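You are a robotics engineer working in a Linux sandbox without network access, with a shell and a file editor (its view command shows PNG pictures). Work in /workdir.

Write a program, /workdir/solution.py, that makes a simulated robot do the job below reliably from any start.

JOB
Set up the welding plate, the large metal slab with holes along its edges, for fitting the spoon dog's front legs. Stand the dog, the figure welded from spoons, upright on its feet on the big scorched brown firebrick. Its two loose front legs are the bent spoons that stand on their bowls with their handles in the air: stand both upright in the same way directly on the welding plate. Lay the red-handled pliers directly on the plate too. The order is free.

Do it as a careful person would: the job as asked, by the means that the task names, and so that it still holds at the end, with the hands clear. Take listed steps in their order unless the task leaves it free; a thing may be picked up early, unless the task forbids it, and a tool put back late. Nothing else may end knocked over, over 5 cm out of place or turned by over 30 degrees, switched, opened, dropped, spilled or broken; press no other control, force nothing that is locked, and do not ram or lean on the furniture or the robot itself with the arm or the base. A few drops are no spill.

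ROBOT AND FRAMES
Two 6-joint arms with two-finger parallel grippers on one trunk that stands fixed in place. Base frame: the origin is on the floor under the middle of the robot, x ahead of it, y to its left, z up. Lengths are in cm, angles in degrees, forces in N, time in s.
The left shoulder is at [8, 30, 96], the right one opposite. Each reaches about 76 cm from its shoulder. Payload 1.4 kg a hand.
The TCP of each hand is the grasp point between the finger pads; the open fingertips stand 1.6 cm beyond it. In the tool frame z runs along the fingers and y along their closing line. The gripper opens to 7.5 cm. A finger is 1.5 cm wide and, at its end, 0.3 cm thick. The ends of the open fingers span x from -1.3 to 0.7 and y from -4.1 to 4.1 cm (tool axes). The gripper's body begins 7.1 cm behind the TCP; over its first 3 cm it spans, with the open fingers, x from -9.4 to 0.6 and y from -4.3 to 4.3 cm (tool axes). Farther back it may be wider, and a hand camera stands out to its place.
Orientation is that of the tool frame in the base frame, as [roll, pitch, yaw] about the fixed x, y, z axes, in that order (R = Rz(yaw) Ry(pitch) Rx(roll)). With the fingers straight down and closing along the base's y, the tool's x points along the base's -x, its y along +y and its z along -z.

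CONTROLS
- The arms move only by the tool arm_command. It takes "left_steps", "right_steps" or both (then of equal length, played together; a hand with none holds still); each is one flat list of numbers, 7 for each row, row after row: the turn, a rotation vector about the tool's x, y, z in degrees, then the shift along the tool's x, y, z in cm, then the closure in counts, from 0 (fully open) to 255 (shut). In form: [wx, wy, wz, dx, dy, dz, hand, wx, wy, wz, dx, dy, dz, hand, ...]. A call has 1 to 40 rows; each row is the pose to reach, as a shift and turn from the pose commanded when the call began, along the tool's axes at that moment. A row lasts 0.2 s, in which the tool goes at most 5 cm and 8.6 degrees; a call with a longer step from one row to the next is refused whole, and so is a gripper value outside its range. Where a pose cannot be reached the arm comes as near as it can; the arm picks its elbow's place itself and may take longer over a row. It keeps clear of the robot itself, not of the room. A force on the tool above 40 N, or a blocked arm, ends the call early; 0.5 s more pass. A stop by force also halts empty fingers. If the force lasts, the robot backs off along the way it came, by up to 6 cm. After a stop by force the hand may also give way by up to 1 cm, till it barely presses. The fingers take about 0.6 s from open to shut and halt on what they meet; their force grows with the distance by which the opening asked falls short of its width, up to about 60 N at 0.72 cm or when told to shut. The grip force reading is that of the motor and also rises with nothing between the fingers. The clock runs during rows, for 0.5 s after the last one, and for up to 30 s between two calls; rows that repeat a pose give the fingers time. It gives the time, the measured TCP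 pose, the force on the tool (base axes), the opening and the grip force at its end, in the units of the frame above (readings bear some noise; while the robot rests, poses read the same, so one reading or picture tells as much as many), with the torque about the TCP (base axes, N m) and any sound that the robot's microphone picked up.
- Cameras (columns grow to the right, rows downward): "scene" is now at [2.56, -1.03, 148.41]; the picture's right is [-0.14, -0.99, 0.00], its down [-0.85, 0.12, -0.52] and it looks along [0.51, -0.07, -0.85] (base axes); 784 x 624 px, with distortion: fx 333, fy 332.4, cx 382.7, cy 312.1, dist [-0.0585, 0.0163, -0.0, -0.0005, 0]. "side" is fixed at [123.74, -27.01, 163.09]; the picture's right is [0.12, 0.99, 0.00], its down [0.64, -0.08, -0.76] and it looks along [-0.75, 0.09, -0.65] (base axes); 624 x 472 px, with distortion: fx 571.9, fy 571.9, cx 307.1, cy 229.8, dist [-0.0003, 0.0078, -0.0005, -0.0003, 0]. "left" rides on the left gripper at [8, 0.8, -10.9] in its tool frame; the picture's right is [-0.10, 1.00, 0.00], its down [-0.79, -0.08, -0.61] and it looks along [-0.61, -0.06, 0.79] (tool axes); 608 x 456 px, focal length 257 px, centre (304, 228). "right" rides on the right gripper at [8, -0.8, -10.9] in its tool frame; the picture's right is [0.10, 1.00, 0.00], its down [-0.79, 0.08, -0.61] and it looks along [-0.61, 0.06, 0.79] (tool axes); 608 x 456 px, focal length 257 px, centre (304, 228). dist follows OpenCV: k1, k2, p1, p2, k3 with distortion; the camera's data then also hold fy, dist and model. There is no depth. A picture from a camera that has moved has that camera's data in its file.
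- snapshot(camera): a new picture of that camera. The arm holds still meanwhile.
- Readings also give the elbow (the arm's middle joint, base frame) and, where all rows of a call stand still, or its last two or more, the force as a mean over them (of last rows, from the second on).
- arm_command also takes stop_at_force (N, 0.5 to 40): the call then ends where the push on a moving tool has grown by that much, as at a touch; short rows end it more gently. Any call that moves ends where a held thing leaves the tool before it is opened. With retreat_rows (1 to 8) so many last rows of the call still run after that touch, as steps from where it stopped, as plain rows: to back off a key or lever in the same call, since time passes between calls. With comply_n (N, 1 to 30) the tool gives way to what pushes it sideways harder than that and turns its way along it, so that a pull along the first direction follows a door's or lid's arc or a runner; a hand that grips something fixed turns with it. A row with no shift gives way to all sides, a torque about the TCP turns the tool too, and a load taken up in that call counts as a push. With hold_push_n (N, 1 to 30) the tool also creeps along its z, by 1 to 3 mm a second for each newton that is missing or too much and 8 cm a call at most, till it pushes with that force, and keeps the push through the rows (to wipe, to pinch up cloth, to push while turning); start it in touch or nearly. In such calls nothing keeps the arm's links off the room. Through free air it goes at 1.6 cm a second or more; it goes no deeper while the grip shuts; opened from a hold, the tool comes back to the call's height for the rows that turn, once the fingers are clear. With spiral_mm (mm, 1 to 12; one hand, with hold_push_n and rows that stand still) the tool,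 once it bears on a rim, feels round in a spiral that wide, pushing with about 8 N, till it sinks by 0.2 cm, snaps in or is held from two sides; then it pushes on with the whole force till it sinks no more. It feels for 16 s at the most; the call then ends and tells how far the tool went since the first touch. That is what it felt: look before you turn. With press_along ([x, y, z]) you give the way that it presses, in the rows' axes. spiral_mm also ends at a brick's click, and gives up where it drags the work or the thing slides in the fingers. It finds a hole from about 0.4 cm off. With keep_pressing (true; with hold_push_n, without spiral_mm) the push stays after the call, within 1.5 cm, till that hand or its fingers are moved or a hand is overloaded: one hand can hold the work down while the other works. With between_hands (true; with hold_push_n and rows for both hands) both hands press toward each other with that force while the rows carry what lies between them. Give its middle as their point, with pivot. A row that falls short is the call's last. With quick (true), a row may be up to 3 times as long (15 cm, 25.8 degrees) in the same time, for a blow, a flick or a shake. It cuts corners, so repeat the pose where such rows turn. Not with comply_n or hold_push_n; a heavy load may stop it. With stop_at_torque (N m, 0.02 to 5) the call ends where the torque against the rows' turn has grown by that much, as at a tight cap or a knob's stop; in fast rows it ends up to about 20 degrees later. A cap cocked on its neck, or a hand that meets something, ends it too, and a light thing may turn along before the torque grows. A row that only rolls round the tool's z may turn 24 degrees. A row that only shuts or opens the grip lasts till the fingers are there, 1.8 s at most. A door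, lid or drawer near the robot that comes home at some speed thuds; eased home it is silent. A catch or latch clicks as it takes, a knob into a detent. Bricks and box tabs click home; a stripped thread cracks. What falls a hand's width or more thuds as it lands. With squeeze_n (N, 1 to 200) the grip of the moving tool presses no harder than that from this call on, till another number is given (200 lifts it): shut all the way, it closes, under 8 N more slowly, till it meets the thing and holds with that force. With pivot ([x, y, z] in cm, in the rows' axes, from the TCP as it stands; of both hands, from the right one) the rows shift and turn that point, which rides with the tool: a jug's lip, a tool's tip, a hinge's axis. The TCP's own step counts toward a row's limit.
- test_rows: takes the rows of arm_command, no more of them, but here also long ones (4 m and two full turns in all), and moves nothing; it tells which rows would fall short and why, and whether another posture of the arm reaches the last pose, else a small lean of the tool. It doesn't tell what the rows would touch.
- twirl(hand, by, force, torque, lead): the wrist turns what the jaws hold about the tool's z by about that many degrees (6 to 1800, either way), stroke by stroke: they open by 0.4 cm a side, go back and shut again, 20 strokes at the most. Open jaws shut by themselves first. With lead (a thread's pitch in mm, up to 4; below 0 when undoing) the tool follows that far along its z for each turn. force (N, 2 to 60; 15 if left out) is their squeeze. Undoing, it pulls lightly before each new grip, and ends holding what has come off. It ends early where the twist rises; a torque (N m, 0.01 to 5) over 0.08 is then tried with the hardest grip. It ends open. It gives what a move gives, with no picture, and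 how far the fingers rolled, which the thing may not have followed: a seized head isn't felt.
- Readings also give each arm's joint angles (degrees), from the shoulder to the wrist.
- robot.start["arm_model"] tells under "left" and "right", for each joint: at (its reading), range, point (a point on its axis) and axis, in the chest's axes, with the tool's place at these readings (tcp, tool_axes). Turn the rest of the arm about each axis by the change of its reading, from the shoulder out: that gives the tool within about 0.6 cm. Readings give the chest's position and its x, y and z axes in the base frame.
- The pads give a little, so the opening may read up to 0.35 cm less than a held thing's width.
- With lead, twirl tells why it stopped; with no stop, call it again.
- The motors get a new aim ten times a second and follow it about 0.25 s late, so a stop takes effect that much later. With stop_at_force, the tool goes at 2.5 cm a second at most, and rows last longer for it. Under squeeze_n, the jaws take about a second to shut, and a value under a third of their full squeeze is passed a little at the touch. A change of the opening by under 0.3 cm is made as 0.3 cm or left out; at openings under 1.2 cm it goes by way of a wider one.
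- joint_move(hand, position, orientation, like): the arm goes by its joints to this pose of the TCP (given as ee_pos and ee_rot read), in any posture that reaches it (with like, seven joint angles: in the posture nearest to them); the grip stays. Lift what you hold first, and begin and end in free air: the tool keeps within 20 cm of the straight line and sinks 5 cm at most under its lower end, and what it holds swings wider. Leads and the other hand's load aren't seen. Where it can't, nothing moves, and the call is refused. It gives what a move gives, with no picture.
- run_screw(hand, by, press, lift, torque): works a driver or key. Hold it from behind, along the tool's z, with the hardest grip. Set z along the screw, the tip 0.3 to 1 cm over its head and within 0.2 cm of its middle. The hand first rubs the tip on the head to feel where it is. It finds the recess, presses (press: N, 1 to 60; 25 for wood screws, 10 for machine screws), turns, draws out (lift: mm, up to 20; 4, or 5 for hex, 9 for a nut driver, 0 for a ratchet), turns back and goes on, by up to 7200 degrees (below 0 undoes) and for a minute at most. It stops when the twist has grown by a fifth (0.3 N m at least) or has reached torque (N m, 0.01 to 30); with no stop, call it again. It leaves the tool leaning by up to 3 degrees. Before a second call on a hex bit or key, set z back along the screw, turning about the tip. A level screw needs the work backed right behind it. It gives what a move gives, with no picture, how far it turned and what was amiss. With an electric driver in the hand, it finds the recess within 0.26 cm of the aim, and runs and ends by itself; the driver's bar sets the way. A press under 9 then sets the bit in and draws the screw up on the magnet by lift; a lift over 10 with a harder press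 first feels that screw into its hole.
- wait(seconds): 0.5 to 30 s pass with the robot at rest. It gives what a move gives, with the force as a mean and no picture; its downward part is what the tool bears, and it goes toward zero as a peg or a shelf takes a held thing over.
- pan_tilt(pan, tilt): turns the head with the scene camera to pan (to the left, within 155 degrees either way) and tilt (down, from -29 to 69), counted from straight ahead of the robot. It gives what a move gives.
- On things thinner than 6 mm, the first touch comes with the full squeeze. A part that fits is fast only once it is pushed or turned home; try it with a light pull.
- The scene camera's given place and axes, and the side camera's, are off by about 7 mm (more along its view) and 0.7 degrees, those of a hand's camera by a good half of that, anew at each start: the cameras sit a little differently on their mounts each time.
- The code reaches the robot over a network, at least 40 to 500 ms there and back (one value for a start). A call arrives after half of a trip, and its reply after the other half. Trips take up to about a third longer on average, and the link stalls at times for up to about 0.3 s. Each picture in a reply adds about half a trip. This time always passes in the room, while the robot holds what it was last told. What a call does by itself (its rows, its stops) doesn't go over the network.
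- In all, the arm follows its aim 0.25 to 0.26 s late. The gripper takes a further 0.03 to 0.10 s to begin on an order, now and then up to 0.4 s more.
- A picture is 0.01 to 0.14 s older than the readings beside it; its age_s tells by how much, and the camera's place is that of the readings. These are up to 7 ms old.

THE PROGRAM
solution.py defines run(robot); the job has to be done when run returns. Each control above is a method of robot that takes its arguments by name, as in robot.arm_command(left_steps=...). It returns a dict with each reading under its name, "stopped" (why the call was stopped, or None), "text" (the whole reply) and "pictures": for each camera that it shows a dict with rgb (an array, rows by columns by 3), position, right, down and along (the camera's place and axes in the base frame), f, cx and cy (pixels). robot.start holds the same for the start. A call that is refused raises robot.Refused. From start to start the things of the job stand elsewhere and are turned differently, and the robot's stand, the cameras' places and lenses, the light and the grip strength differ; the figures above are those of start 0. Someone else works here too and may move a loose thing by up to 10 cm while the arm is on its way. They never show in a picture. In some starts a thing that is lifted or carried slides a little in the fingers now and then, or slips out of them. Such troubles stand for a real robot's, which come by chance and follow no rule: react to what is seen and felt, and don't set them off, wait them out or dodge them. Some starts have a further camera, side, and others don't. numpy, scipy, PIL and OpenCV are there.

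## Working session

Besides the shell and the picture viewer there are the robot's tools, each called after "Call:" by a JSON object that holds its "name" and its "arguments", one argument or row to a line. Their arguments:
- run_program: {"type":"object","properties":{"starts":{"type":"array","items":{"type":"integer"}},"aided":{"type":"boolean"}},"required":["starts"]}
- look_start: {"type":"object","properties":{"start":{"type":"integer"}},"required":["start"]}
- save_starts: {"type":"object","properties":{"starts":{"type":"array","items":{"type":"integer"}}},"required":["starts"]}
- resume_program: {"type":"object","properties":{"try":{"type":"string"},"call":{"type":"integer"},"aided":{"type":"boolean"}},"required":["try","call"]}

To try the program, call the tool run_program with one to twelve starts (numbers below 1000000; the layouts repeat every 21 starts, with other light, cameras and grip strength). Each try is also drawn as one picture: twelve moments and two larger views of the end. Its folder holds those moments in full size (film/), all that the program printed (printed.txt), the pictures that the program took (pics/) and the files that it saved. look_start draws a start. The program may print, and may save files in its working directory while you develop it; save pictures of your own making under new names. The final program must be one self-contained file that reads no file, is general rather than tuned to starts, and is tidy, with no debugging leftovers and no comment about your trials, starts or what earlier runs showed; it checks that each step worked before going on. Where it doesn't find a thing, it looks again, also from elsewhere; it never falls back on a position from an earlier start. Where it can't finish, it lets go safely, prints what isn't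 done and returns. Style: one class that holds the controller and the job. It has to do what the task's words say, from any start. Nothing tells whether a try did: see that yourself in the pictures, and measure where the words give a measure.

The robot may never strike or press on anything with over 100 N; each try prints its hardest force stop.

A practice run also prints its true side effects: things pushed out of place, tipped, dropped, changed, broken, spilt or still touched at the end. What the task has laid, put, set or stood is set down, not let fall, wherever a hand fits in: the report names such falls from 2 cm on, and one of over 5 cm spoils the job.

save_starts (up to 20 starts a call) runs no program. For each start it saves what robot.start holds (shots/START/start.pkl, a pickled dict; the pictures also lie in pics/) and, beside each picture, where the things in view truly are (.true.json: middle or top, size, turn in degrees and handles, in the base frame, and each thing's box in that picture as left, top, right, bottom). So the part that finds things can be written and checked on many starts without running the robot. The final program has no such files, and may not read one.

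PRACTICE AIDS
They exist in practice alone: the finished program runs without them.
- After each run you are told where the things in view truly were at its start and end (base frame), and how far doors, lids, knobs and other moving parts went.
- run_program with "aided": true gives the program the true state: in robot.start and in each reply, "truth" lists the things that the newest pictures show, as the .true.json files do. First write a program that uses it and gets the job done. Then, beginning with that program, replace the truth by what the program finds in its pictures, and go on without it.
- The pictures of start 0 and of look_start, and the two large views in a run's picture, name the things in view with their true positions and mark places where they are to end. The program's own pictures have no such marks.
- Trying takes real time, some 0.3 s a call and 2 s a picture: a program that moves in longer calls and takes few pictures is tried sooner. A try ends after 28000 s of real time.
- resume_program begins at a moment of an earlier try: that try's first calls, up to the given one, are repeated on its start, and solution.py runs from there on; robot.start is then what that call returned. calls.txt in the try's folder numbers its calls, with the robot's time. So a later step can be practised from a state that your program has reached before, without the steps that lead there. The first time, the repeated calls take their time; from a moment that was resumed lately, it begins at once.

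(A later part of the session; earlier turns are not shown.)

View /workdir/dev/v.png

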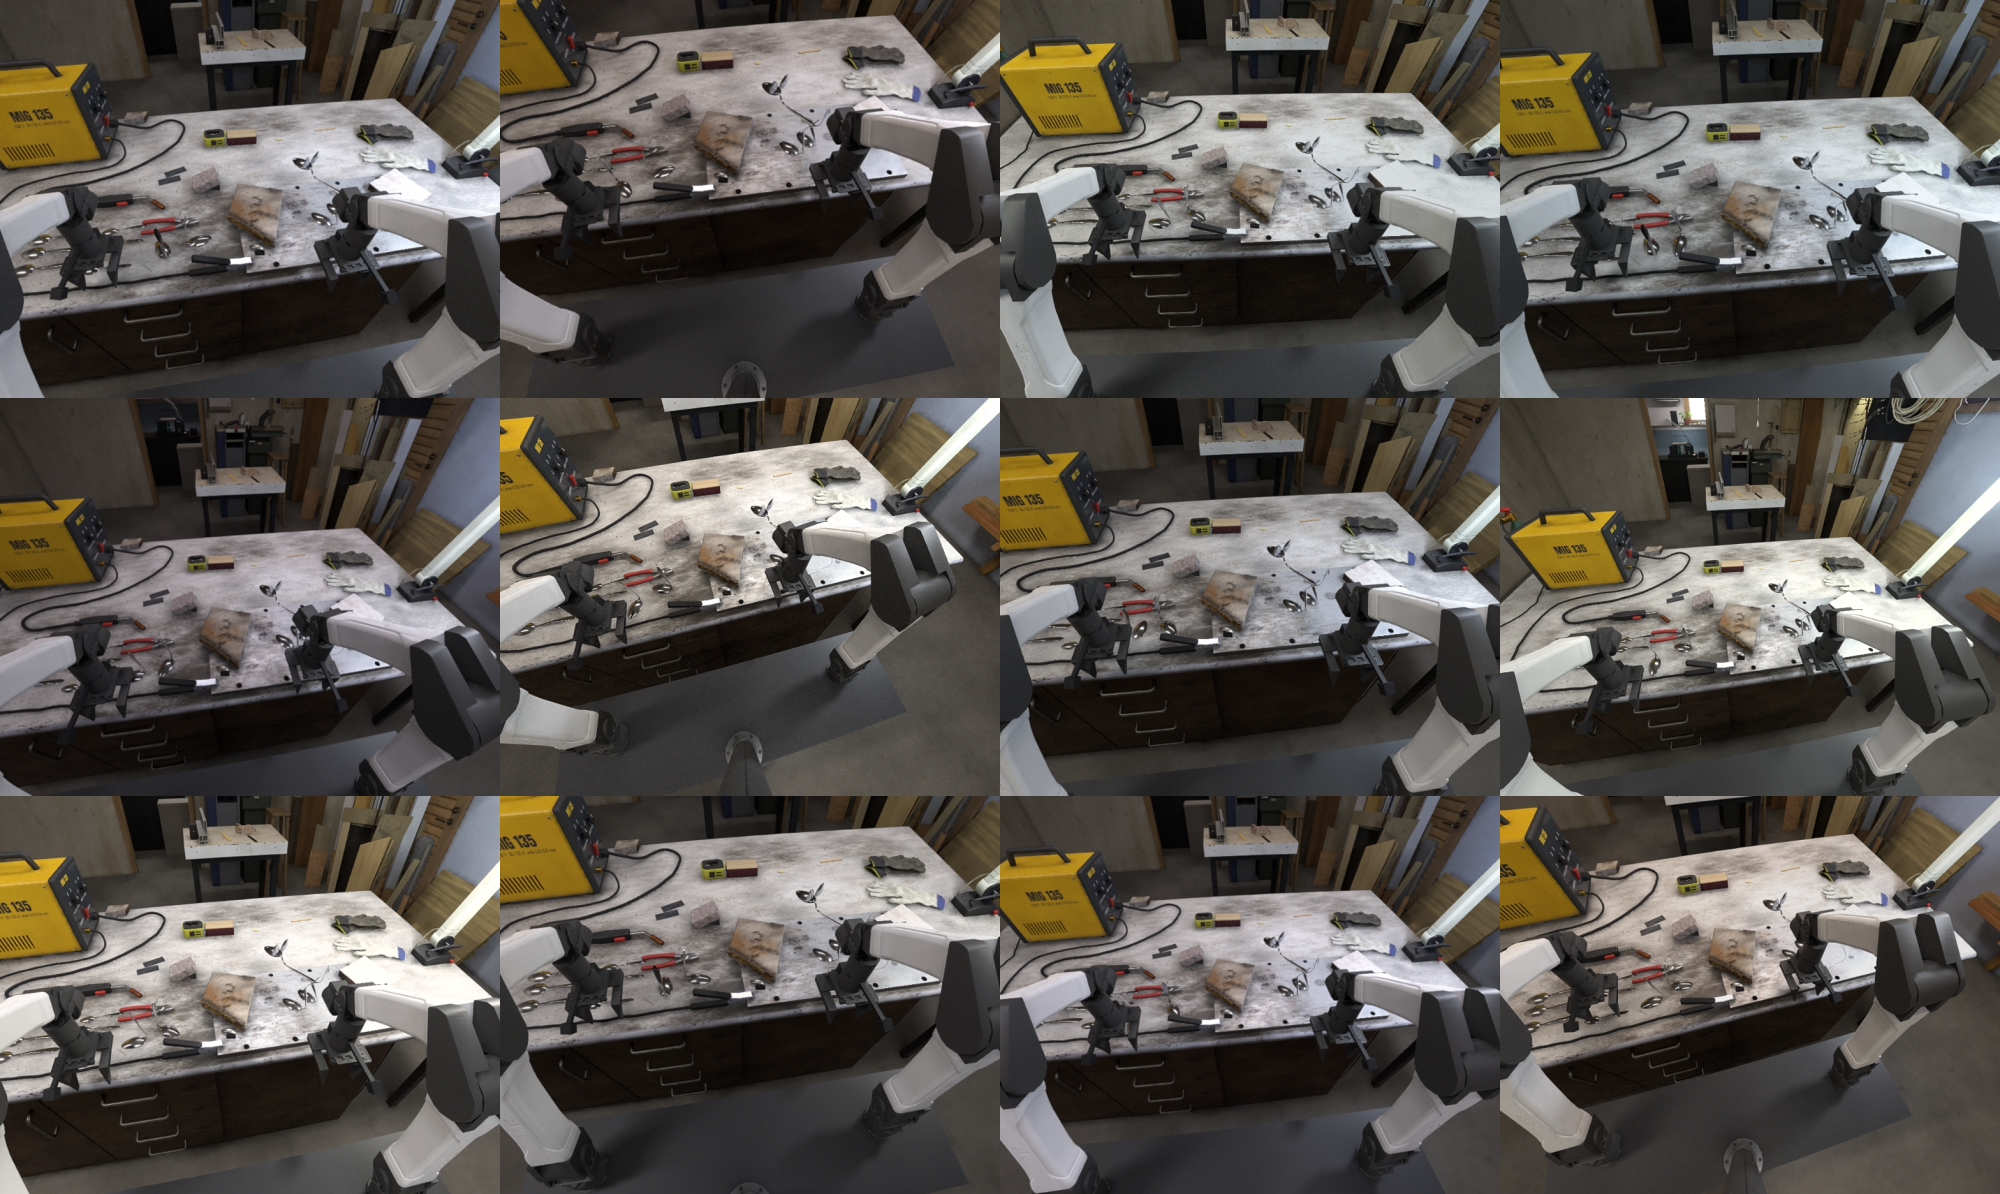

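```bash
cd /workdir; cat > dev/base.py <<'E'
import numpy as np, cv2, pickle, json
from scipy.spatial.transform import Rotation as Rot
DOWN=np.diag([-1.,1.,-1.])
def rz(a): return Rot.from_euler('z',a,degrees=True).as_matrix()
def ry(a): return Rot.from_euler('y',a,degrees=True).as_matrix()
def rx(a): return Rot.from_euler('x',a,degrees=True).as_matrix()
def tool(az,lean,roll=0): return rz(az)@ry(-lean)@DOWN@rz(roll)
def rpy(R): return Rot.from_matrix(R).as_euler('xyz',degrees=True)
def mat(e): return Rot.from_euler('xyz',e,degrees=True).as_matrix()
def rv(R): return Rot.from_matrix(R).as_rotvec(degrees=True)
def fromrv(v): return Rot.from_rotvec(v,degrees=True).as_matrix()
def ik(hand,p,R):
    """returns joints (yaw, shoulder, elbow, wrist pitch, wrist yaw, roll) and stretch"""
    b=np.array([6.,30. if hand=='left' else -30.,96.])
    W=p-4.4*R[:,0]-16.6*R[:,2]-b
    a=np.arctan2(W[1],W[0]); L=rz(-np.degrees(a))@R
    z=L[:,2]
    side=np.arcsin(np.clip(z[1],-1,1)); phi=np.arctan2(z[0],z[2])%(2*np.pi)
    r=np.hypot(W[0],W[1])-2-7.4*np.sin(phi); h=W[2]-7.4*np.cos(phi)
    d=np.hypot(r,h); l1,l2=26.4,25.22
    c=np.clip((d*d-l1*l1-l2*l2)/(2*l1*l2),-1,1); e=np.arccos(c)
    q2=np.arctan2(r,h)-np.arctan2(l2*np.sin(e),l1+l2*np.cos(e))
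    q4=e+np.radians(13.8); q5=phi-q2-q4
    x0=np.array([np.cos(phi),0,-np.sin(phi)]); y0=np.cross(z,x0)
    roll=np.arctan2(L[:,0]@y0,L[:,0]@x0)
    return np.degrees([a,q2,q4,q5,side,roll]),d
class Cam:
    def __init__(s,p):
        s.rgb=p.get('rgb'); s.o=np.array(p['position'],float)
        R=np.array([p['right'],p['down'],p['along']],float); u,_,v=np.linalg.svd(R); s.R=u@v
        s.fx=p['f']; s.fy=p.get('fy',p['f']); s.cx=p['cx']; s.cy=p['cy']; s.dist=np.array(p.get('dist',[0]*5),float)
    def proj(s,P):
        q=(np.asarray(P,float)-s.o)@s.R.T; x=q[...,0]/q[...,2]; y=q[...,1]/q[...,2]
        k1,k2,p1,p2,k3=s.dist; r=x*x+y*y; g=1+r*(k1+r*(k2+r*k3))
        return np.stack([s.fx*(x*g+2*p1*x*y+p2*(r+2*x*x))+s.cx,s.fy*(y*g+p1*(r+2*y*y)+2*p2*x*y)+s.cy],-1)
    def ray(s,uv):
        K=np.array([[s.fx,0,s.cx],[0,s.fy,s.cy],[0,0,1]])
        n=cv2.undistortPoints(np.asarray(uv,float).reshape(-1,1,2),K,s.dist).reshape(-1,2)
        d=np.c_[n,np.ones(len(n))]@s.R
        return d/np.linalg.norm(d,axis=1,keepdims=True)
    def hit(s,uv,z):
        d=s.ray(uv); return s.o+d*((z-s.o[2])/d[:,2])[:,None]
class Ctl:
    def __init__(s,robot):
        s.r=robot; s.last=robot.start; s.log=[]
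        s.cmd={h:s.pose(h) for h in('left','right')}; s.g={'left':0,'right':0}
    def pose(s,h): return np.array(s.last[h+'_ee_pos'],float),mat(s.last[h+'_ee_rot'])
    def rows(s,h,p,R,n,g):
        p0,R0=s.cmd[h]; d=R0.T@(p-p0); w=rv(R0.T@R); out=[]
        for i in range(1,n+1):
            t=i/n; out+=list(w*t)+list(d*t)+[g]
        return [float(x) for x in out]
    def move(s,goals,step=3.,turn=6.,g=None,**kw):
        n=1
        for h,(p,R) in goals.items():
            p0,R0=s.cmd[h]; n=max(n,int(np.ceil(max(np.linalg.norm(np.array(p)-p0)/step,np.linalg.norm(rv(R0.T@R))/turn))))
        n=min(n,40)
        a={}
        for h,(p,R) in goals.items():
            if g is not None: s.g[h]=g
            a[h+'_steps']=s.rows(h,np.array(p,float),R,n,s.g[h]); s.cmd[h]=(np.array(p,float),R)
        s.last=s.r.arm_command(**a,**kw)
        for h,(p,R) in goals.items():
            q,Q=s.pose(h)
            print(h,'t',s.last['time_s'],'cmd',np.round(p,1),'err',np.round(q-p,2),np.round(rv(Q@R.T),1),'F',s.last[h+'_contact_force'],'w',s.last[h+'_gripper_width'],s.last['stopped'] or '',list(s.last.get('pictures',{})))
        return s.last
    def snap(s,c,tag=''):
        r=s.r.snapshot(camera=c); s.last=r
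        s.log.append(dict(tag=tag,cam=c,reply=r)); return Cam(r['pictures'][c])
    def save(s): pickle.dump(s.log,open('log.pkl','wb'))
def lookpose(h,target,az,lean,dist,roll=0,off=18):
    R=tool(az,lean,roll)
    d=R@np.array([-np.sin(np.radians(off)),0,np.cos(np.radians(off))])
    c=np.array(target,float)-dist*d
    return c-R@np.array([8,0,-10.9]),R
E
cat > dev/e1.py <<'E'
def run(robot):
    import os; print(os.getcwd())
    c=Ctl(robot)
    print(type(robot.start['truth']), str(robot.start['truth'])[:300])
    for h in('left','right'): print(h,ik(h,*c.pose(h)),c.last[h+'_joint angles'])
    r=c.move({h:(c.pose(h)[0]+[-6,0,6],c.pose(h)[1]) for h in('left','right')})
    print(r['text']); print(r.keys())
    c.move({'left':([26,42,108],tool(10,30)),'right':([26,-42,108],tool(-10,30))})
    c.snap('scene','a')
    r=robot.pan_tilt(pan=-10,tilt=52); print(r['text'],list(r['pictures']))
    c.snap('scene','b'); c.snap('left','a'); c.snap('right','a')
    D=[57,-27,96]; L=[48.5,17,90]
    for k,((a1,l1,d1),(a2,l2,d2)) in enumerate([((-20,45,32),(0,50,34)),((-45,45,30),(35,50,32)),((-45,20,30),(55,40,30)),((-10,15,30),(20,25,32)),((20,35,30),(-35,45,32)),((-15,30,24),(-55,50,30))]):
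        g={'left':lookpose('left',L,a1,l1,d1),'right':lookpose('right',D,a2,l2,d2)}
        for h in g: print(h,np.round(ik(h,*g[h])[0]),ik(h,*g[h])[1])
        c.move(g)
        for h in g: print(h,c.last[h+'_joint angles'])
        c.snap('left',k); c.snap('right',k)
    c.save()
E
python3 - <<'E'
exec(open('/workdir/dev/base.py').read())
D=[57,-27,96]; L=[48.5,17,90]
for k,((a1,l1,d1),(a2,l2,d2)) in enumerate([((-20,45,32),(0,50,34)),((-45,45,30),(35,50,32)),((-45,20,30),(55,40,30)),((-10,15,30),(20,25,32)),((20,35,30),(-35,45,32)),((-15,30,24),(-55,50,30))]):
    g={'left':lookpose('left',L,a1,l1,d1),'right':lookpose('right',D,a2,l2,d2)}
    for h in g: print(h,np.round(g[h][0]),np.round(ik(h,*g[h])[0]),round(ik(h,*g[h])[1],1))
print(ik('left',np.array([39.44, 30.27, 88.82]),mat([179.6, -0.6, -180.0])))
for h,p,R in [('left',[26,42,108],tool(10,30))]: print(ik(h,np.array(p),R))
E
```

```text
left [ 34.  22. 102.] [-14. -26. 123.  38.  -5.   5.] 29.8
right [ 39. -27. 108.] [  7. -20. 110.  40.  -6.   5.] 34.4
left [ 39.  26. 102.] [  5.  -9. 111.  45. -33.  41.] 34.0
right [ 44. -36. 107.] [-22.   3.  90.  55.  40. -45.] 40.7
left [ 43.  22. 106.] [-11.  21.  60.  82. -11.  33.] 47.5
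right [ 50. -37. 109.] [-18.  47.  14. 105.  38. -68.] 52.0
left [ 43.  18. 107.] [-18.  28.  48.  89.   2.  -8.] 49.3
right [ 48. -30. 113.] [ -2.  40.  14. 103.   9. -20.] 52.9
left [ 38.  13. 104.] [-35.   6.  87.  65.  28. -50.] 41.4
right [ 45. -18. 108.] [ 28.  15.  69.  71. -39.  54.] 45.8
left [ 43.  18. 101.] [-18.   8.  93.  50.   1.  -2.] 39.9
right [ 49. -15. 106.] [ 32.  52.  14. 110. -50.  85.] 51.9
(array([ 0.23228185, 26.58673396, 92.94078181, 61.07085773,  0.40242911,
        0.23227484]), np.float64(39.797991659438026))
(array([ 35.76292619, -20.37970336,  99.84072722,  73.06626874,
       -12.55192024,  22.68307062]), np.float64(37.748549299849806))
```

```bash
cd /workdir; python3 - <<'E'
s=open('dev/e1.py').read()
s=s.replace("[((-20,45,32),(0,50,34)),((-45,45,30),(35,50,32)),((-45,20,30),(55,40,30)),((-10,15,30),(20,25,32)),((20,35,30),(-35,45,32)),((-15,30,24),(-55,50,30))]","[((-20,45,32),(0,50,34)),((-45,45,30),(35,55,33)),((-45,20,30),(55,55,33)),((-10,15,30),(15,38,34)),((20,35,30),(-35,50,33)),((-15,30,26),(-55,65,30))]")
open('dev/e1.py','w').write(s)
E
cat dev/base.py dev/e1.py > solution.py
```

```text
(no output)
```

Call:
{"name": "run_program", "arguments": {
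  "starts": [0],
  "aided": true
}}

```text
start 0: the program ran to its end; ended at 26 s after 25 calls; force stops 0; side effects: none; picture: runs/003_start0/film.png
truly, at the start (base frame, cm): spoon dog middle [58.6, -27.2, 96.2], turned -152.0 degrees; scorched firebrick middle [56.9, -8.2, 88.5], turned -90.0 degrees; bent spoon leg middle [50.6, 11.9, 91.1], turned 98.0 degrees; welding plate middle [53.8, -30.3, 86.0], turned -90.0 degrees; bent spoon leg middle [46.5, 23.5, 91.1], turned -89.0 degrees; pliers middle [58.2, 18.9, 85.8], turned -90.0 degrees; teaspoon middle [46.5, 36.0, 85.4], turned -90.0 degrees; teaspoon middle [54.9, 33.5, 85.4], turned -93.0 degrees; spoon handle middle [49.1, 47.5, 85.4], turned to 0.0 degrees (shut 0.0, open 90.0); teaspoon middle [59.7, 33.0, 85.4], turned -86.0 degrees; spoon handle middle [54.2, 46.5, 85.4], turned to 0.0 degrees (shut 0.0, open 90.0); earth clamp middle [41.3, 4.6, 86.2], turned -90.0 degrees; earth clamp lever middle [41.3, 5.0, 89.8], turned to -1.0 degrees (shut 0.0, open 22.0); top bench drawer middle [58.0, 25.2, 71.5], slid to 0.0 (shut 0.0, open 38.0); spoon handle middle [59.8, 46.5, 85.4], turned to 0.0 degrees (shut 0.0, open 90.0); steel shim middle [43.6, -6.0, 87.3], turned -98.0 degrees
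truly, at the end (base frame, cm): spoon dog middle [58.6, -27.2, 96.2], turned -152.0 degrees; scorched firebrick middle [56.9, -8.2, 88.5], turned -90.0 degrees; bent spoon leg middle [50.6, 11.9, 91.1], turned 98.0 degrees; welding plate middle [53.8, -30.3, 86.0], turned -90.0 degrees; bent spoon leg middle [46.5, 23.5, 91.1], turned -89.0 degrees; pliers middle [58.2, 18.9, 85.8], turned -90.0 degrees; spoon handle offcut middle [45.4, -5.5, 87.5], turned -112.0 degrees; steel shim middle [43.6, -6.0, 87.3], turned -98.0 degrees; earth clamp lever middle [41.3, 5.0, 89.8], turned to -1.0 degrees (shut 0.0, open 22.0); earth clamp middle [41.3, 4.6, 86.2], turned -90.0 degrees; teaspoon middle [46.5, 36.0, 85.4], turned -90.0 degrees; teaspoon middle [54.9, 33.5, 85.4], turned -93.0 degrees; teaspoon middle [59.7, 33.0, 85.4], turned -86.0 degrees; spoon handle middle [49.1, 47.5, 85.4], turned to 0.0 degrees (shut 0.0, open 90.0); spoon handle middle [54.2, 46.5, 85.4], turned to 0.0 degrees (shut 0.0, open 90.0); top bench drawer middle [58.0, 25.2, 71.5], slid to 0.0 (shut 0.0, open 38.0)
truly, parts that move: spoon handle turns from 0 (shut) to 90 (open) degrees: 0 at the start, 0 to 0 on the way, 0 at the end; spoon handle turns from 0 (shut) to 90 (open) degrees: 0 at the start, 0 to 0 on the way, 0 at the end; earth clamp lever turns from 0 (shut) to 22 (open) degrees: -1 at the start, -1 to -1 on the way, -1 at the end; top bench drawer slides from 0 (shut) to 380 (open) mm: 0 at the start, 0 to 0 on the way, 0 at the end; spoon handle turns from 0 (shut) to 90 (open) degrees: 0 at the start, 0 to 0 on the way, 0 at the end; torch trigger slides from 0 (shut) to 5 (open) mm: -0 at the start, -0 to -0 on the way, -0 at the end; spoon handle turns from 0 (shut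) to 90 (open) degrees: 0 at the start, 0 to 0 on the way, 0 at the end
29.817991873623637
right [  7. -20. 110.  40.  -6.   5.] 34.429183230569045
left t 9.2 cmd [ 34.3  22.2 102.5] err [-0.15  0.06  0.32] [-0.2 -0.1 -0.2] F [0.0, 3.0, 1.7] w 7.49  []
right t 9.2 cmd [ 39.  -27.  107.9] err [-0.28 -0.01  0.24] [ 0.1 -0.1  0.2] F [-1.8, -1.9, -0.8] w 7.49  []
left [13.2, -26.3, 0.0, 122.8, 38.6, 84.9, -4.9]
right [7.3, -20.3, 0.0, 109.9, 40.5, 95.4, 4.7]
left [  5.  -9. 111.  45. -33.  41.] 33.9936982778418
right [-27.  -2.  99.  49.  46. -47.] 37.974467172695825
left t 12.1 cmd [ 39.   26.5 101.6] err [-0.19  0.05 -0.14] [0.2 0.3 0.4] F [-5.0, -2.4, -3.6] w 7.49  []
right t 12.1 cmd [ 42.2 -37.3 105.9] err [-0.13  0.08 -0.13] [-0.3  0.1 -0.3] F [-4.4, 5.2, -4.8] w 7.49  []
left [-5.4, -9.4, 0.0, 111.9, 45.0, 57.3, -40.2]
right [-26.6, -2.3, 0.0, 99.8, 48.2, 44.2, -46.6]
left [-11.  21.  60.  82. -11.  33.] 47.47910671652749
right [-31.  31.  55.  89.  55. -84.] 48.2706052781047
left t 14.9 cmd [ 43.4  22.1 106.1] err [-0.14  0.09  0.15] [-0.2 -0.2 -0.3] F [-7.9, 1.5, -6.3] w 7.49  []
right t 14.9 cmd [ 46.7 -41.8 105.9] err [-0.23  0.15  0.09] [-0.4  0.1 -0.1] F [-6.4, 7.0, -4.9] w 7.49  []
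left [10.4, 20.6, 0.0, 60.3, 82.2, 78.6, -33.1]
right [-31.2, 29.6, 0.0, 56.6, 88.2, 35.7, -83.2]
left [-18.  28.  48.  89.   2.  -8.] 49.34739059228676
right [ -5.   2.  77.  65.  12. -16.] 43.95537643427389
left t 18.4 cmd [ 42.8  18.  106.7] err [-0.17  0.07  0.03] [-0.5 -0.6 -0.5] F [-1.0, 1.8, -1.5] w 7.49  []
right t 18.4 cmd [ 42.3 -30.9 111.3] err [ 0.18 -0.13 -0.53] [0.3 0.4 0.3] F [-3.1, -0.2, -4.8] w 7.49  []
left [17.9, 26.6, 0.0, 50.2, 87.7, 91.6, 7.2]
right [-5.5, 1.9, 0.0, 77.8, 64.5, 77.2, -16.5]
left [-35.   6.  87.  65.  28. -50.] 41.392322720086014
right [ 33.  11.  79.  66. -45.  57.] 43.539355630154134
left t 21.9 cmd [ 38.   13.2 103.7] err [ 0.14 -0.03 -0.13] [-0.2  0.6 -0.4] F [2.5, -1.1, 1.8] w 7.49  []
right t 21.9 cmd [ 43.  -17.2 107.5] err [-0.14 -0.16 -0.02] [0.2 0.  0.3] F [-4.4, -3.9, -4.1] w 7.49  []
left [35.1, 6.8, 0.0, 86.8, 64.8, 117.5, 49.4]
right [32.5, 9.8, 0.0, 79.7, 65.7, 134.8, 56.9]
left [-18.   5.  93.  52.   1.  -2.] 39.80355288912988
right [ 39.  43.  49.  96. -65.  99.] 49.243442024167535
left t 24.9 cmd [ 41.8  18.8 102. ] err [-0.3  -0.02  0.02] [-0.   0.3  0.4] F [-6.2, 0.5, -5.1] w 7.49  []
right t 24.9 cmd [ 47.5 -13.5 102.3] err [-0.67 -0.74  0.73] [2.1 1.2 2.3] F [-2.2, -3.8, -0.9] w 7.49  []
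left [17.9, 4.5, 0.0, 93.1, 52.8, 91.6, 2.8]
right [38.1, 35.5, 0.0, 58.0, 87.7, 152.6, 91.6]
```

```bash
cd /workdir; ls runs/003_start0 runs/003_start0/pics | head -80 | tr '\n' ' '; head -c 2500 runs/003_start0/printed.txt; python3 -c "
import pickle,cv2,numpy as np
L=pickle.load(open('runs/003_start0/log.pkl','rb'))
for c in ['left','right']:
    ims=[e['reply']['pictures'][c]['rgb'][...,::-1] for e in L if e['cam']==c][1:]
    cv2.imwrite(f'dev/v_{c}.png',np.vstack([np.hstack(ims[:3]),np.hstack(ims[3:6])]))
"
```

```text
runs/003_start0: calls.txt film film.png log.pkl pics printed.txt solution.py  runs/003_start0/pics: 000_left.json 000_left.png 000_right.json 000_right.png 000_scene.json 000_scene.png 000_side.json 000_side.png 003_scene.json 003_scene.png 005_scene.json 005_scene.png 006_left.json 006_left.png 007_right.json 007_right.png 009_left.json 009_left.png 010_right.json 010_right.png 013_left.json 013_left.png 014_right.json 014_right.png 016_left.json 016_left.png 017_right.json 017_right.png 020_left.json 020_left.png 021_right.json 021_right.png 023_left.json 023_left.png 024_right.json 024_right.png 027_left.json 027_left.png 028_right.json 028_right.png /workdir/runs/003_start0
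<class 'list'> [{'name': 'spoon dog', 'centre': [58.6, -27.2, 96.2], 'size': [24.4, 10.4, 18.4], 'yaw': -152.0, 'tilt': 0, 'foot_top_z': [87.0, 105.4]}, {'name': 'scorched firebrick', 'centre': [56.9, -8.2, 88.5], 'size': [19.2, 25.8, 3.0], 'yaw': -90.0, 'tilt': 0, 'foot_top_z': [87.0, 89.9]}, {'name': 'bent spoon
left (array([ 0.23228185, 26.58673396, 92.94078181, 61.07085773,  0.40242911,
        0.23227484]), np.float64(39.797991659438026)) [-0.2, 26.6, 0.0, 92.8, 61.2, 90.4, -0.3]
right (array([ -0.18829267,   7.99445153, 118.43541784,  53.56848743,
        -0.4999973 ,  -0.18829984]), np.float64(31.568216686521207)) [-0.2, 7.9, 0.0, 118.4, 53.7, 90.5, -0.2]
left t 1.3 cmd [33.4 30.3 94.8] err [ 0.23  0.09 -0.2 ] [-0.  -0.   0.1] F [7.5, 0.1, 2.0] w 7.49  []
right t 1.3 cmd [ 24.6 -30.2  94.4] err [ 0.25 -0.06 -0.09] [-0.  -0.2 -0.1] F [4.2, 0.4, 0.8] w 7.49  []
time_s: 1.3
left_ee_pos: [33.67, 30.36, 94.62]
left_ee_rot: [179.6, -0.6, -179.9]
left_contact_force: [7.5, 0.1, 2.0]
left_wrist_torque: [0.02, -0.07, 0.07]
left_gripper_width: 7.49
left_gripper_force: 0.0
left_joint angles: [-0.4, 11.6, 0.0, 99.6, 69.4, 90.4, -0.3]
left_elbow: [13.3, 30.11, 121.88]
right_ee_pos: [24.8, -30.3, 94.35]
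right_ee_rot: [-179.5, 0.2, 179.9]
right_contact_force: [4.2, 0.4, 0.8]
right_wrist_torque: [-0.01, -0.06, -0.05]
right_gripper_width: 7.49
right_gripper_force: 0.0
right_joint angles: [-0.4, -8.4, 0.0, 120.6, 67.6, 90.5, -0.3]
right_elbow: [4.21, -30.0, 122.1]
left joints allow a turn about the tool's z of: [120.0, -120.0]
right joints allow a turn about the tool's z of: [130.0, -130.0]
chest position: [-0.01, 0.0, 96.01]
chest axes: [[1.0, 0.0, 0.0], [0.0, 1.0, 0.0], [0.0, 0.0, 1.0]]
head pan, tilt: [-8.2, 58.7]
dict_keys(['stopped', 'text', 'time_s', 'left_ee_pos', 'left_ee_rot', 'left_contact_force', 'left_wrist_torque', 'left_gripper_width', 'left_gripper_force', 'left_joint angles', 'left_elbow', 'right_ee_pos', 'right_ee_rot', 'right_contact_force', 'right_wrist_torque', 'right_gripper_width', 'right_gripper_force', 'right_joint angles', 'right_elbow', "left joints allow a turn about the tool's z of", "right joints allow a turn about the tool's z of", 'chest position', 'chest axes', 'head pan, tilt', 'truth', 'pictures'])
left t 3.5 cmd [ 26  42 108] err [ 0.12  0.14 -0.29] [-0.1  0.5  0.4] F [1.6, -0.4, -1.6] w 7.49  []
right t 3.5 cmd [ 26 -42 108] err [-0.03 -0.02 -0.27] [ 0.1  0.2 -0.5] F [-1.6, 3.3, -5.9] w 7.49  []
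time_s: 5.4
```

View /workdir/dev/v_left.png

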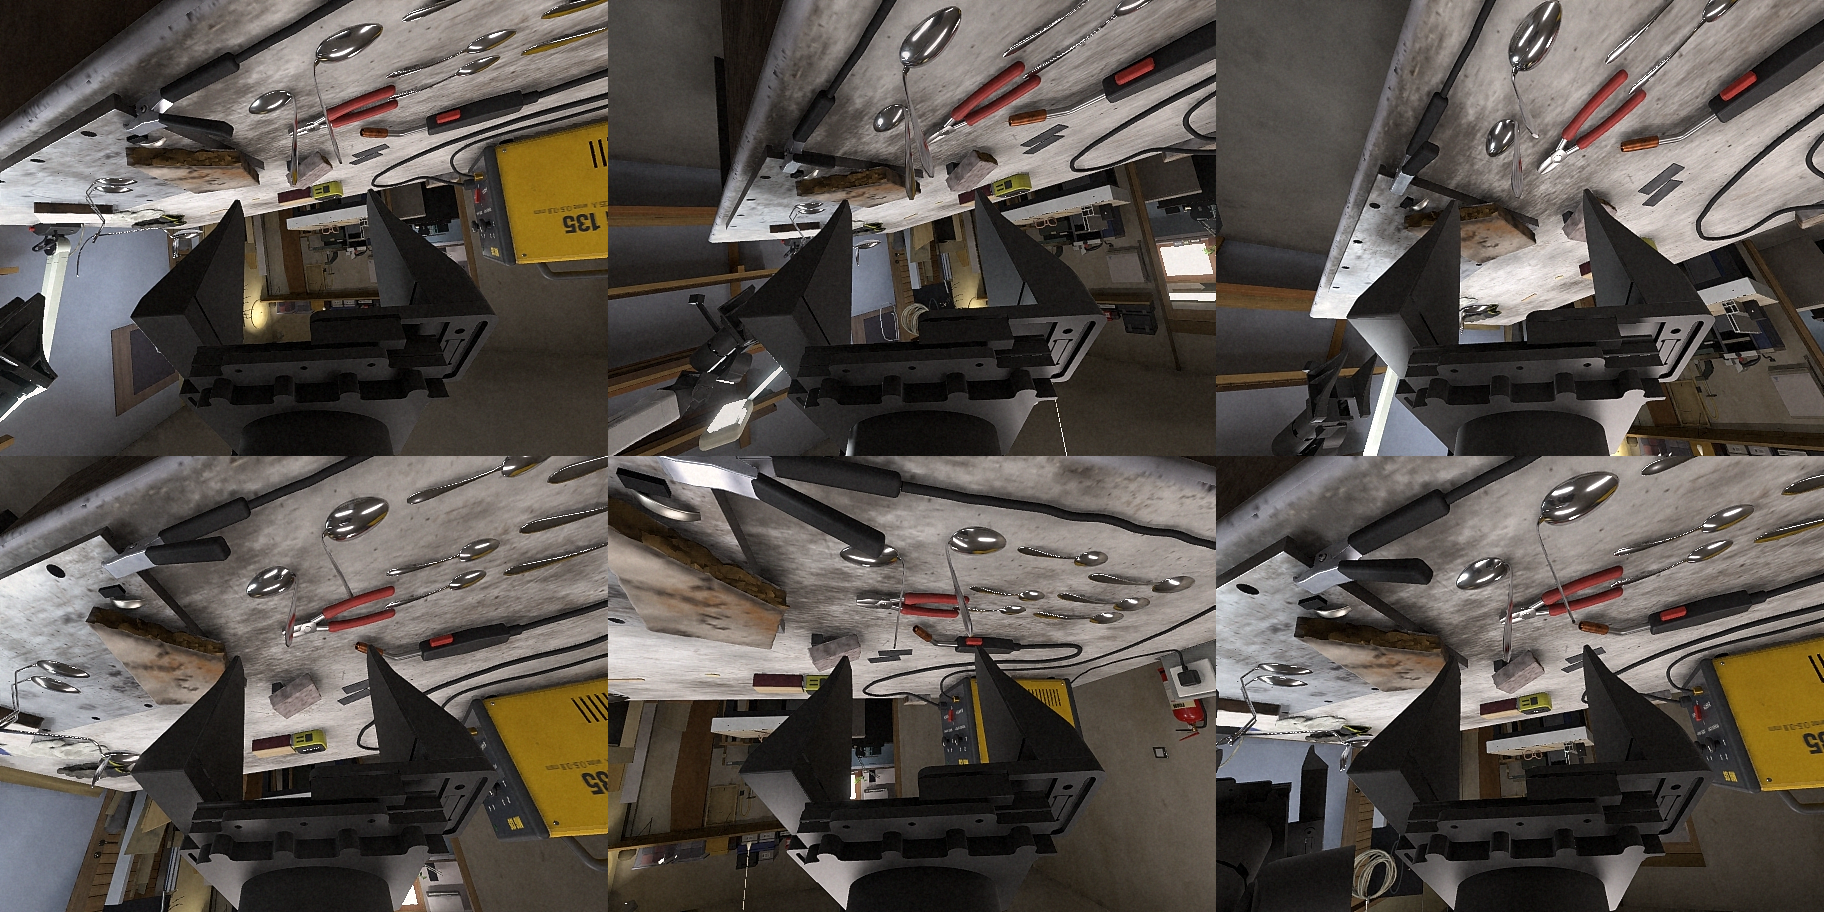

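View /workdir/dev/v_right.png

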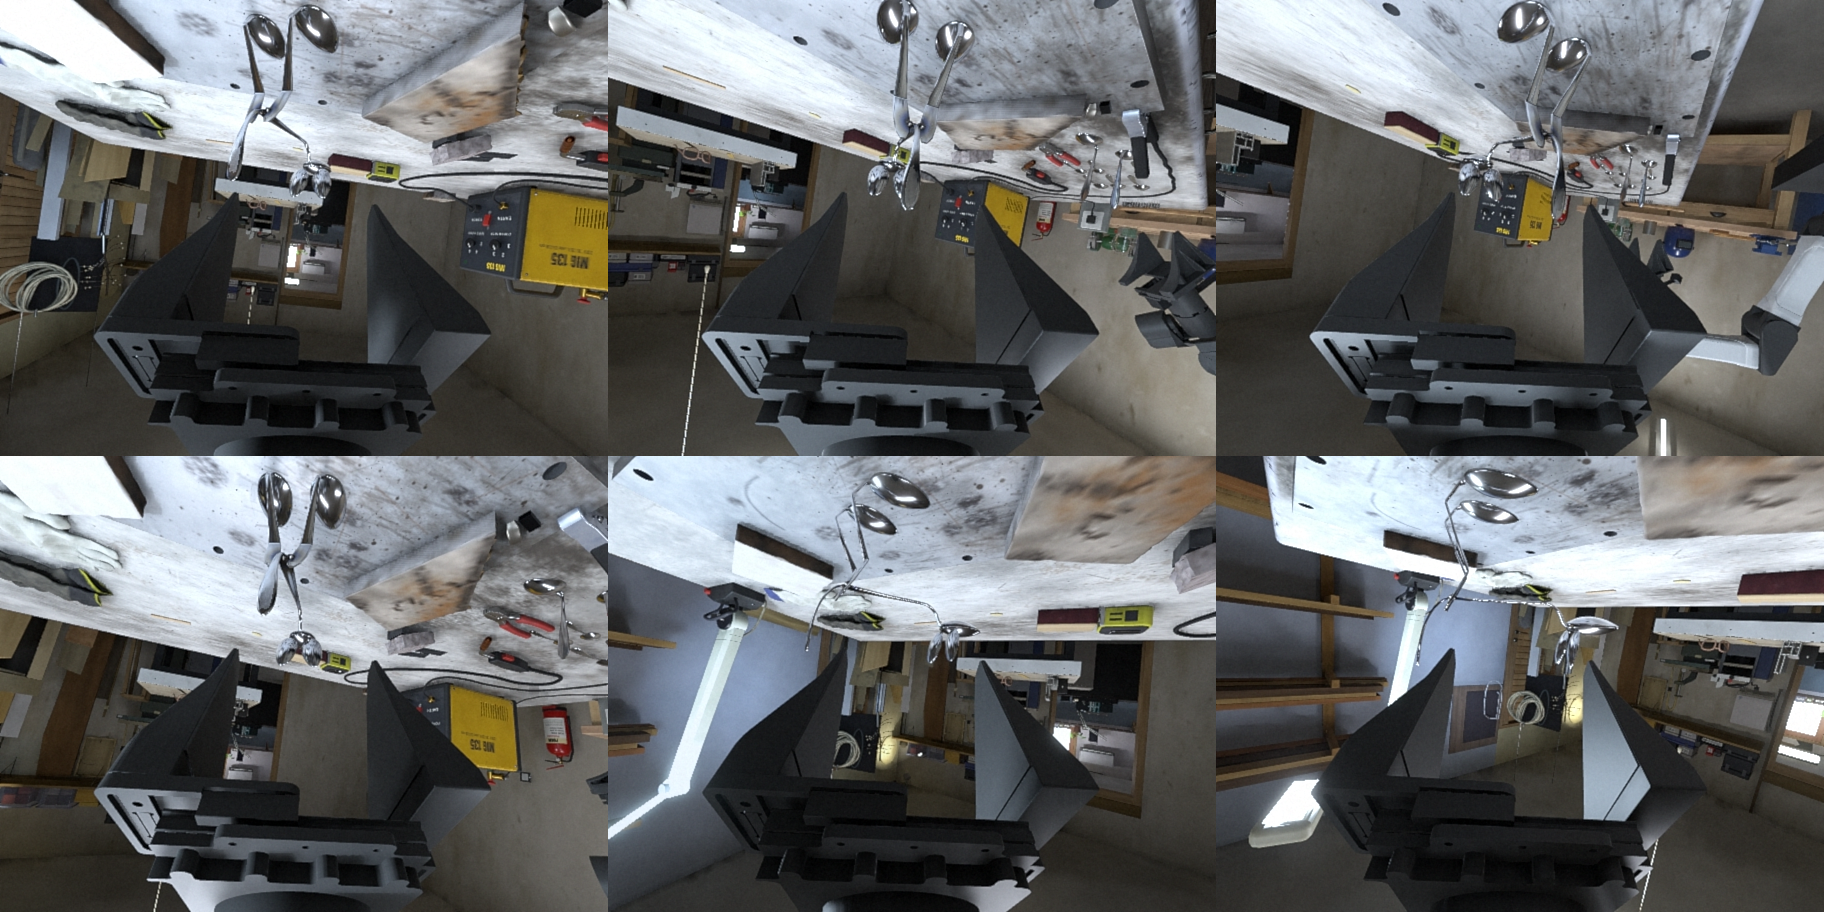

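```bash
cd /workdir; python3 -c "
import cv2,numpy as np
a=cv2.imread('runs/003_start0/pics/005_scene.png')[200:400,150:640]
a=cv2.resize(a,None,fx=3.4,fy=3.4,interpolation=cv2.INTER_CUBIC)
b=cv2.imread('runs/003_start0/pics/024_right.png')[0:220,160:420][::-1,::-1]
c=cv2.imread('runs/003_start0/pics/028_right.png')[0:220,170:430][::-1,::-1]
bc=np.hstack([b,c]); bc=cv2.resize(bc,(a.shape[1],int(bc.shape[0]*a.shape[1]/bc.shape[1])),interpolation=cv2.INTER_CUBIC)
cv2.imwrite('dev/v.png',np.vstack([a,bc]))
"
```

```text
(no output)
```

View /workdir/dev/v.png

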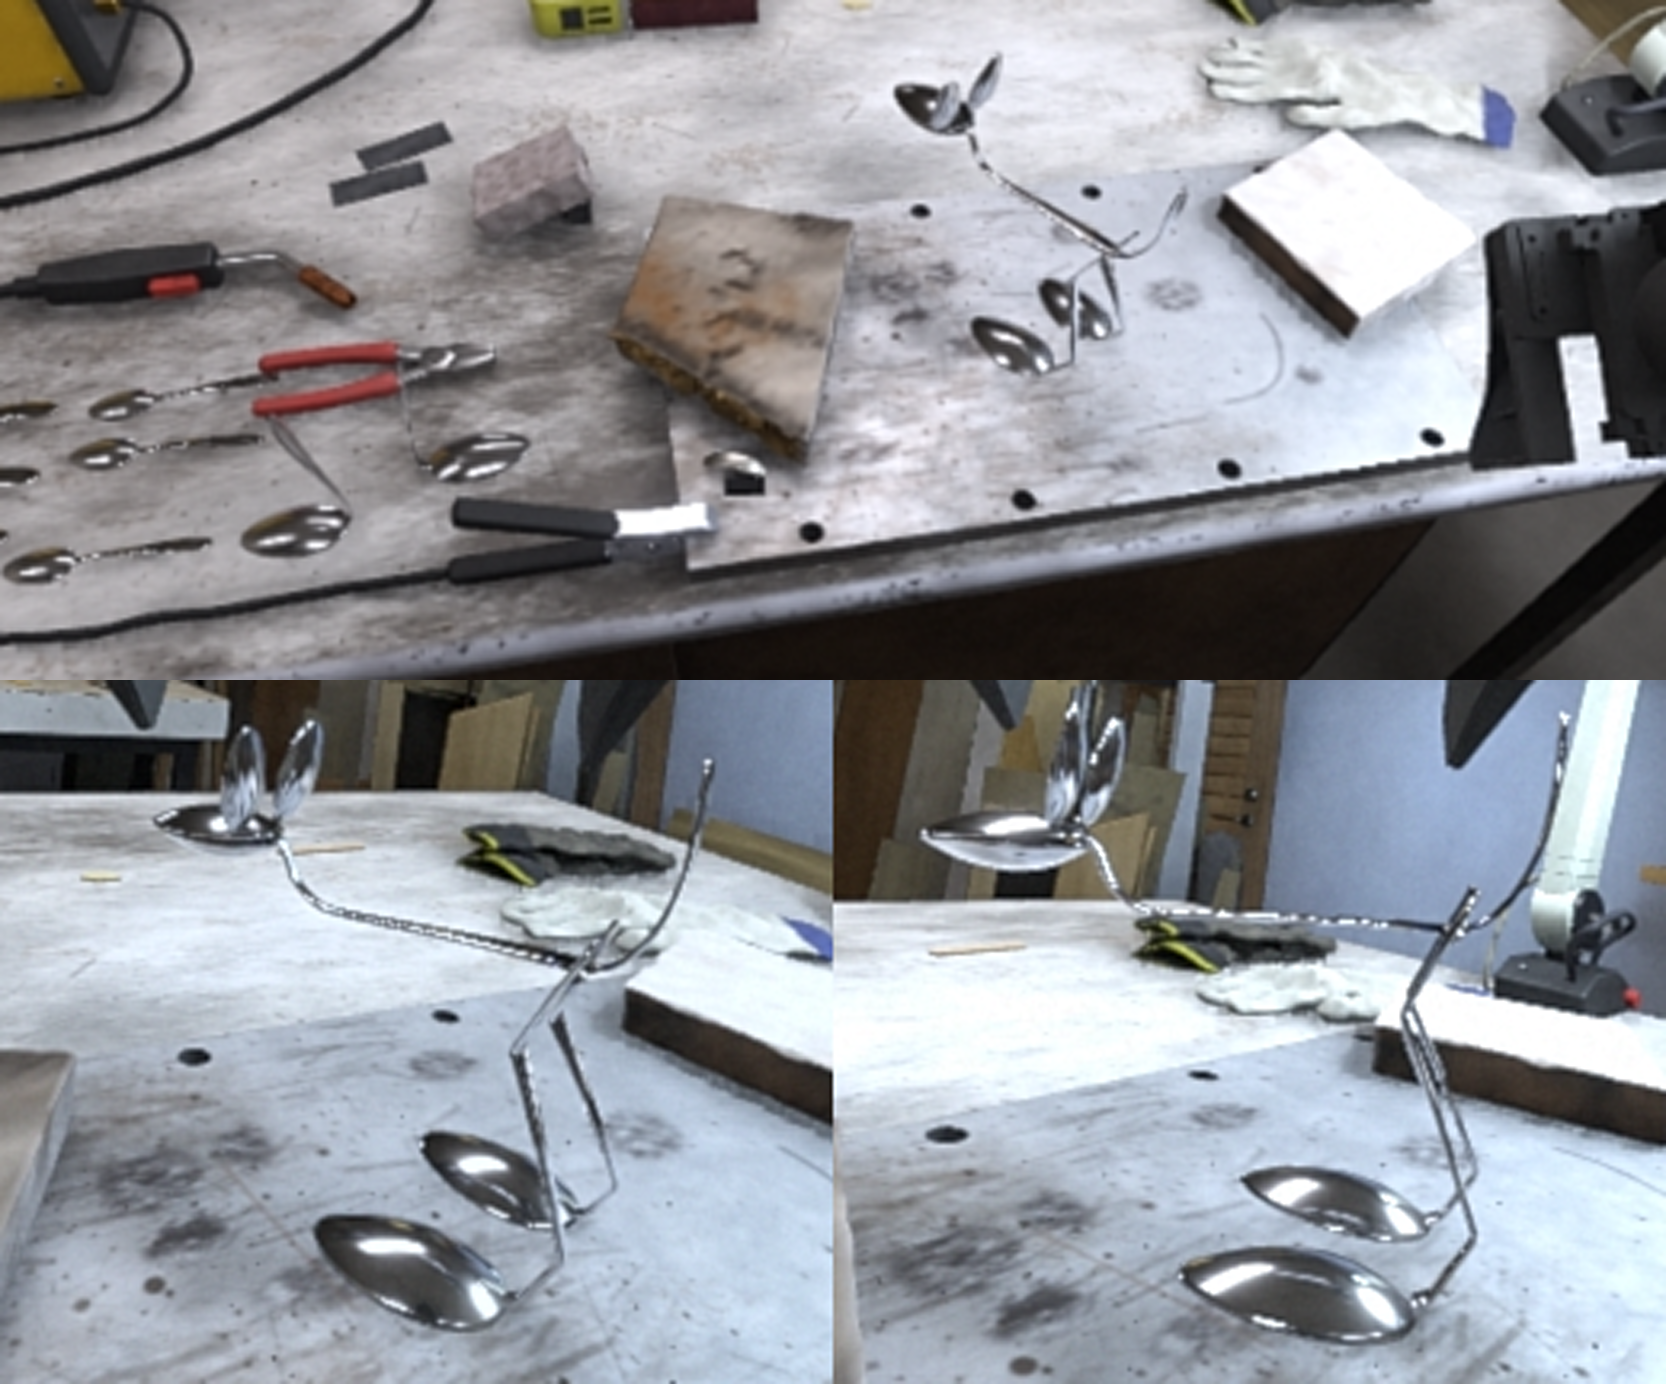

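```bash
cd /workdir; cat > dev/util.py <<'E'
import sys,glob,json,pickle
sys.path.insert(0,'/workdir/dev')
from base import *
def truth(s):
    out=[];seen=set()
    for f in sorted(glob.glob(f'/workdir/shots/{s%21}/pics/*.true.json')):
        for t in json.load(open(f))['things']:
            k=(t['name'],tuple(t['centre']))
            if k not in seen: seen.add(k); out.append(t)
    return out
def get(T,n): return [t for t in T if t['name']==n]
def start(s): return pickle.load(open(f'/workdir/shots/{s}/start.pkl','rb'))
def ortho(cam,x0,x1,y0,y1,z,res,img=None):
    # rows: x from x1 down to x0; cols: y from y1 down to y0
    X,Y=np.meshgrid(np.arange(x1,x0,-res),np.arange(y1,y0,-res),indexing='ij')
    P=np.stack([X,Y,np.full_like(X,z)],-1)
    uv=cam.proj(P).astype(np.float32); uv[((P-cam.o)@cam.R[2])<1]=-99
    return cv2.remap(cam.rgb if img is None else img,uv[...,0],uv[...,1],cv2.INTER_LINEAR)
def show(im,name='v'): cv2.imwrite(f'/workdir/dev/{name}.png',np.ascontiguousarray(im[...,::-1] if im.ndim==3 else im))
E
cat > dev/a1.py <<'E'
from util import *
ims=[]
for s in range(40):
    d=start(s); c=get(truth(s),'welding plate')[0]['centre']
    for k in('scene','side'):
        cam=Cam(d['pictures'][k]); ims.append(ortho(cam,c[0]-20,c[0]+20,c[1]-33,c[1]+33,87,.05))
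# align each to the running median by ECC
g=[cv2.cvtColor(i,cv2.COLOR_RGB2GRAY).astype(np.float32) for i in ims]
hp=lambda a:(lambda l:np.clip(cv2.GaussianBlur(l,(0,0),6)-cv2.GaussianBlur(l,(0,0),40),-.6,.3))(np.log(a+10))
H=[hp(a) for a in g]; ref=H[1]; W=[np.eye(2,3,dtype=np.float32) for _ in H]
m=np.zeros(ref.shape,np.uint8); m[110:690,100:1200]=1; m[0:600,0:380]=0
for it in range(2):
    out=[];ok=[]
    for i,h in enumerate(H):
        try:
            if it==0:
                r=cv2.matchTemplate(cv2.resize(h,None,fx=.25,fy=.25),cv2.resize(ref,None,fx=.25,fy=.25)[20:180,20:310],cv2.TM_CCOEFF_NORMED); l=cv2.minMaxLoc(r)[3]; W[i][:,2]=(np.array(l)-20)*4
            cc,w=cv2.findTransformECC(ref,h,W[i],cv2.MOTION_AFFINE,(3,30,1e-4),m,1)
            if abs(w[:,:2]-np.eye(2)).max()<.04: W[i]=w; ok.append(i)
        except cv2.error: pass
    ref=np.median([cv2.warpAffine(H[i],W[i],ref.shape[::-1],flags=cv2.WARP_INVERSE_MAP|1) for i in ok],0)
print(len(ok)); Wm=np.mean([W[i] for i in ok],0); print(Wm)
Wi=np.linalg.inv(np.vstack([Wm,[0,0,1]]))
o=np.median([cv2.warpAffine(ims[i],(np.vstack([W[i],[0,0,1]])@Wi)[:2],ref.shape[::-1],flags=cv2.WARP_INVERSE_MAP|1) for i in ok],0).astype(np.uint8)
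show(o,'plate')
gg=cv2.cvtColor(o,cv2.COLOR_RGB2GRAY); n,l,st,ce=cv2.connectedComponentsWithStats((gg<70).astype(np.uint8))
for i in range(1,n):
    if 200<st[i,4]<3000: print(np.round([20-ce[i,1]*.05,33-ce[i,0]*.05],2),st[i,2:4]*.05)
cv2.rectangle(o,(int((33-28.7)/.05),int((20-15.45)/.05)),(int((33+28.7)/.05),int((20+15.45)/.05)),(255,0,0),1); show(o)
E
cd dev; python3 a1.py
```

```text
69
[[ 1.0046823e+00  1.6624450e-03 -1.8587004e+01]
 [ 4.5401324e-03  1.0159733e+00 -1.2367882e+01]]
[19.62 24.59] [31.1  3.7]
[ 13.52 -32.84] [ 0.95 18.8 ]
[14.02  6.64] [1.3 1.4]
[14.06 -7.87] [1.25 1.3 ]
[ 13.83 -23.32] [0.95 1.05]
[ 8.42 32.92] [0.25 6.  ]
[  7.6  -17.64] [1.1  4.25]
[ 2.91 -1.07] [2.05 4.35]
[ 2.   -3.62] [0.7  1.65]
[0.28 4.73] [2.9 3.4]
[-0.69  1.93] [1.  1.4]
[-2.69  3.33] [1.5  1.25]
[-9.83 24.6 ] [2.95 2.25]
[-13.93   6.61] [1.55 1.6 ]
[-13.86  -7.79] [1.6 1.6]
[-13.96  20.76] [1.5  1.55]
[-13.9  -23.25] [1.2  1.15]
[-16.03 -17.41] [11.4  0.7]
```

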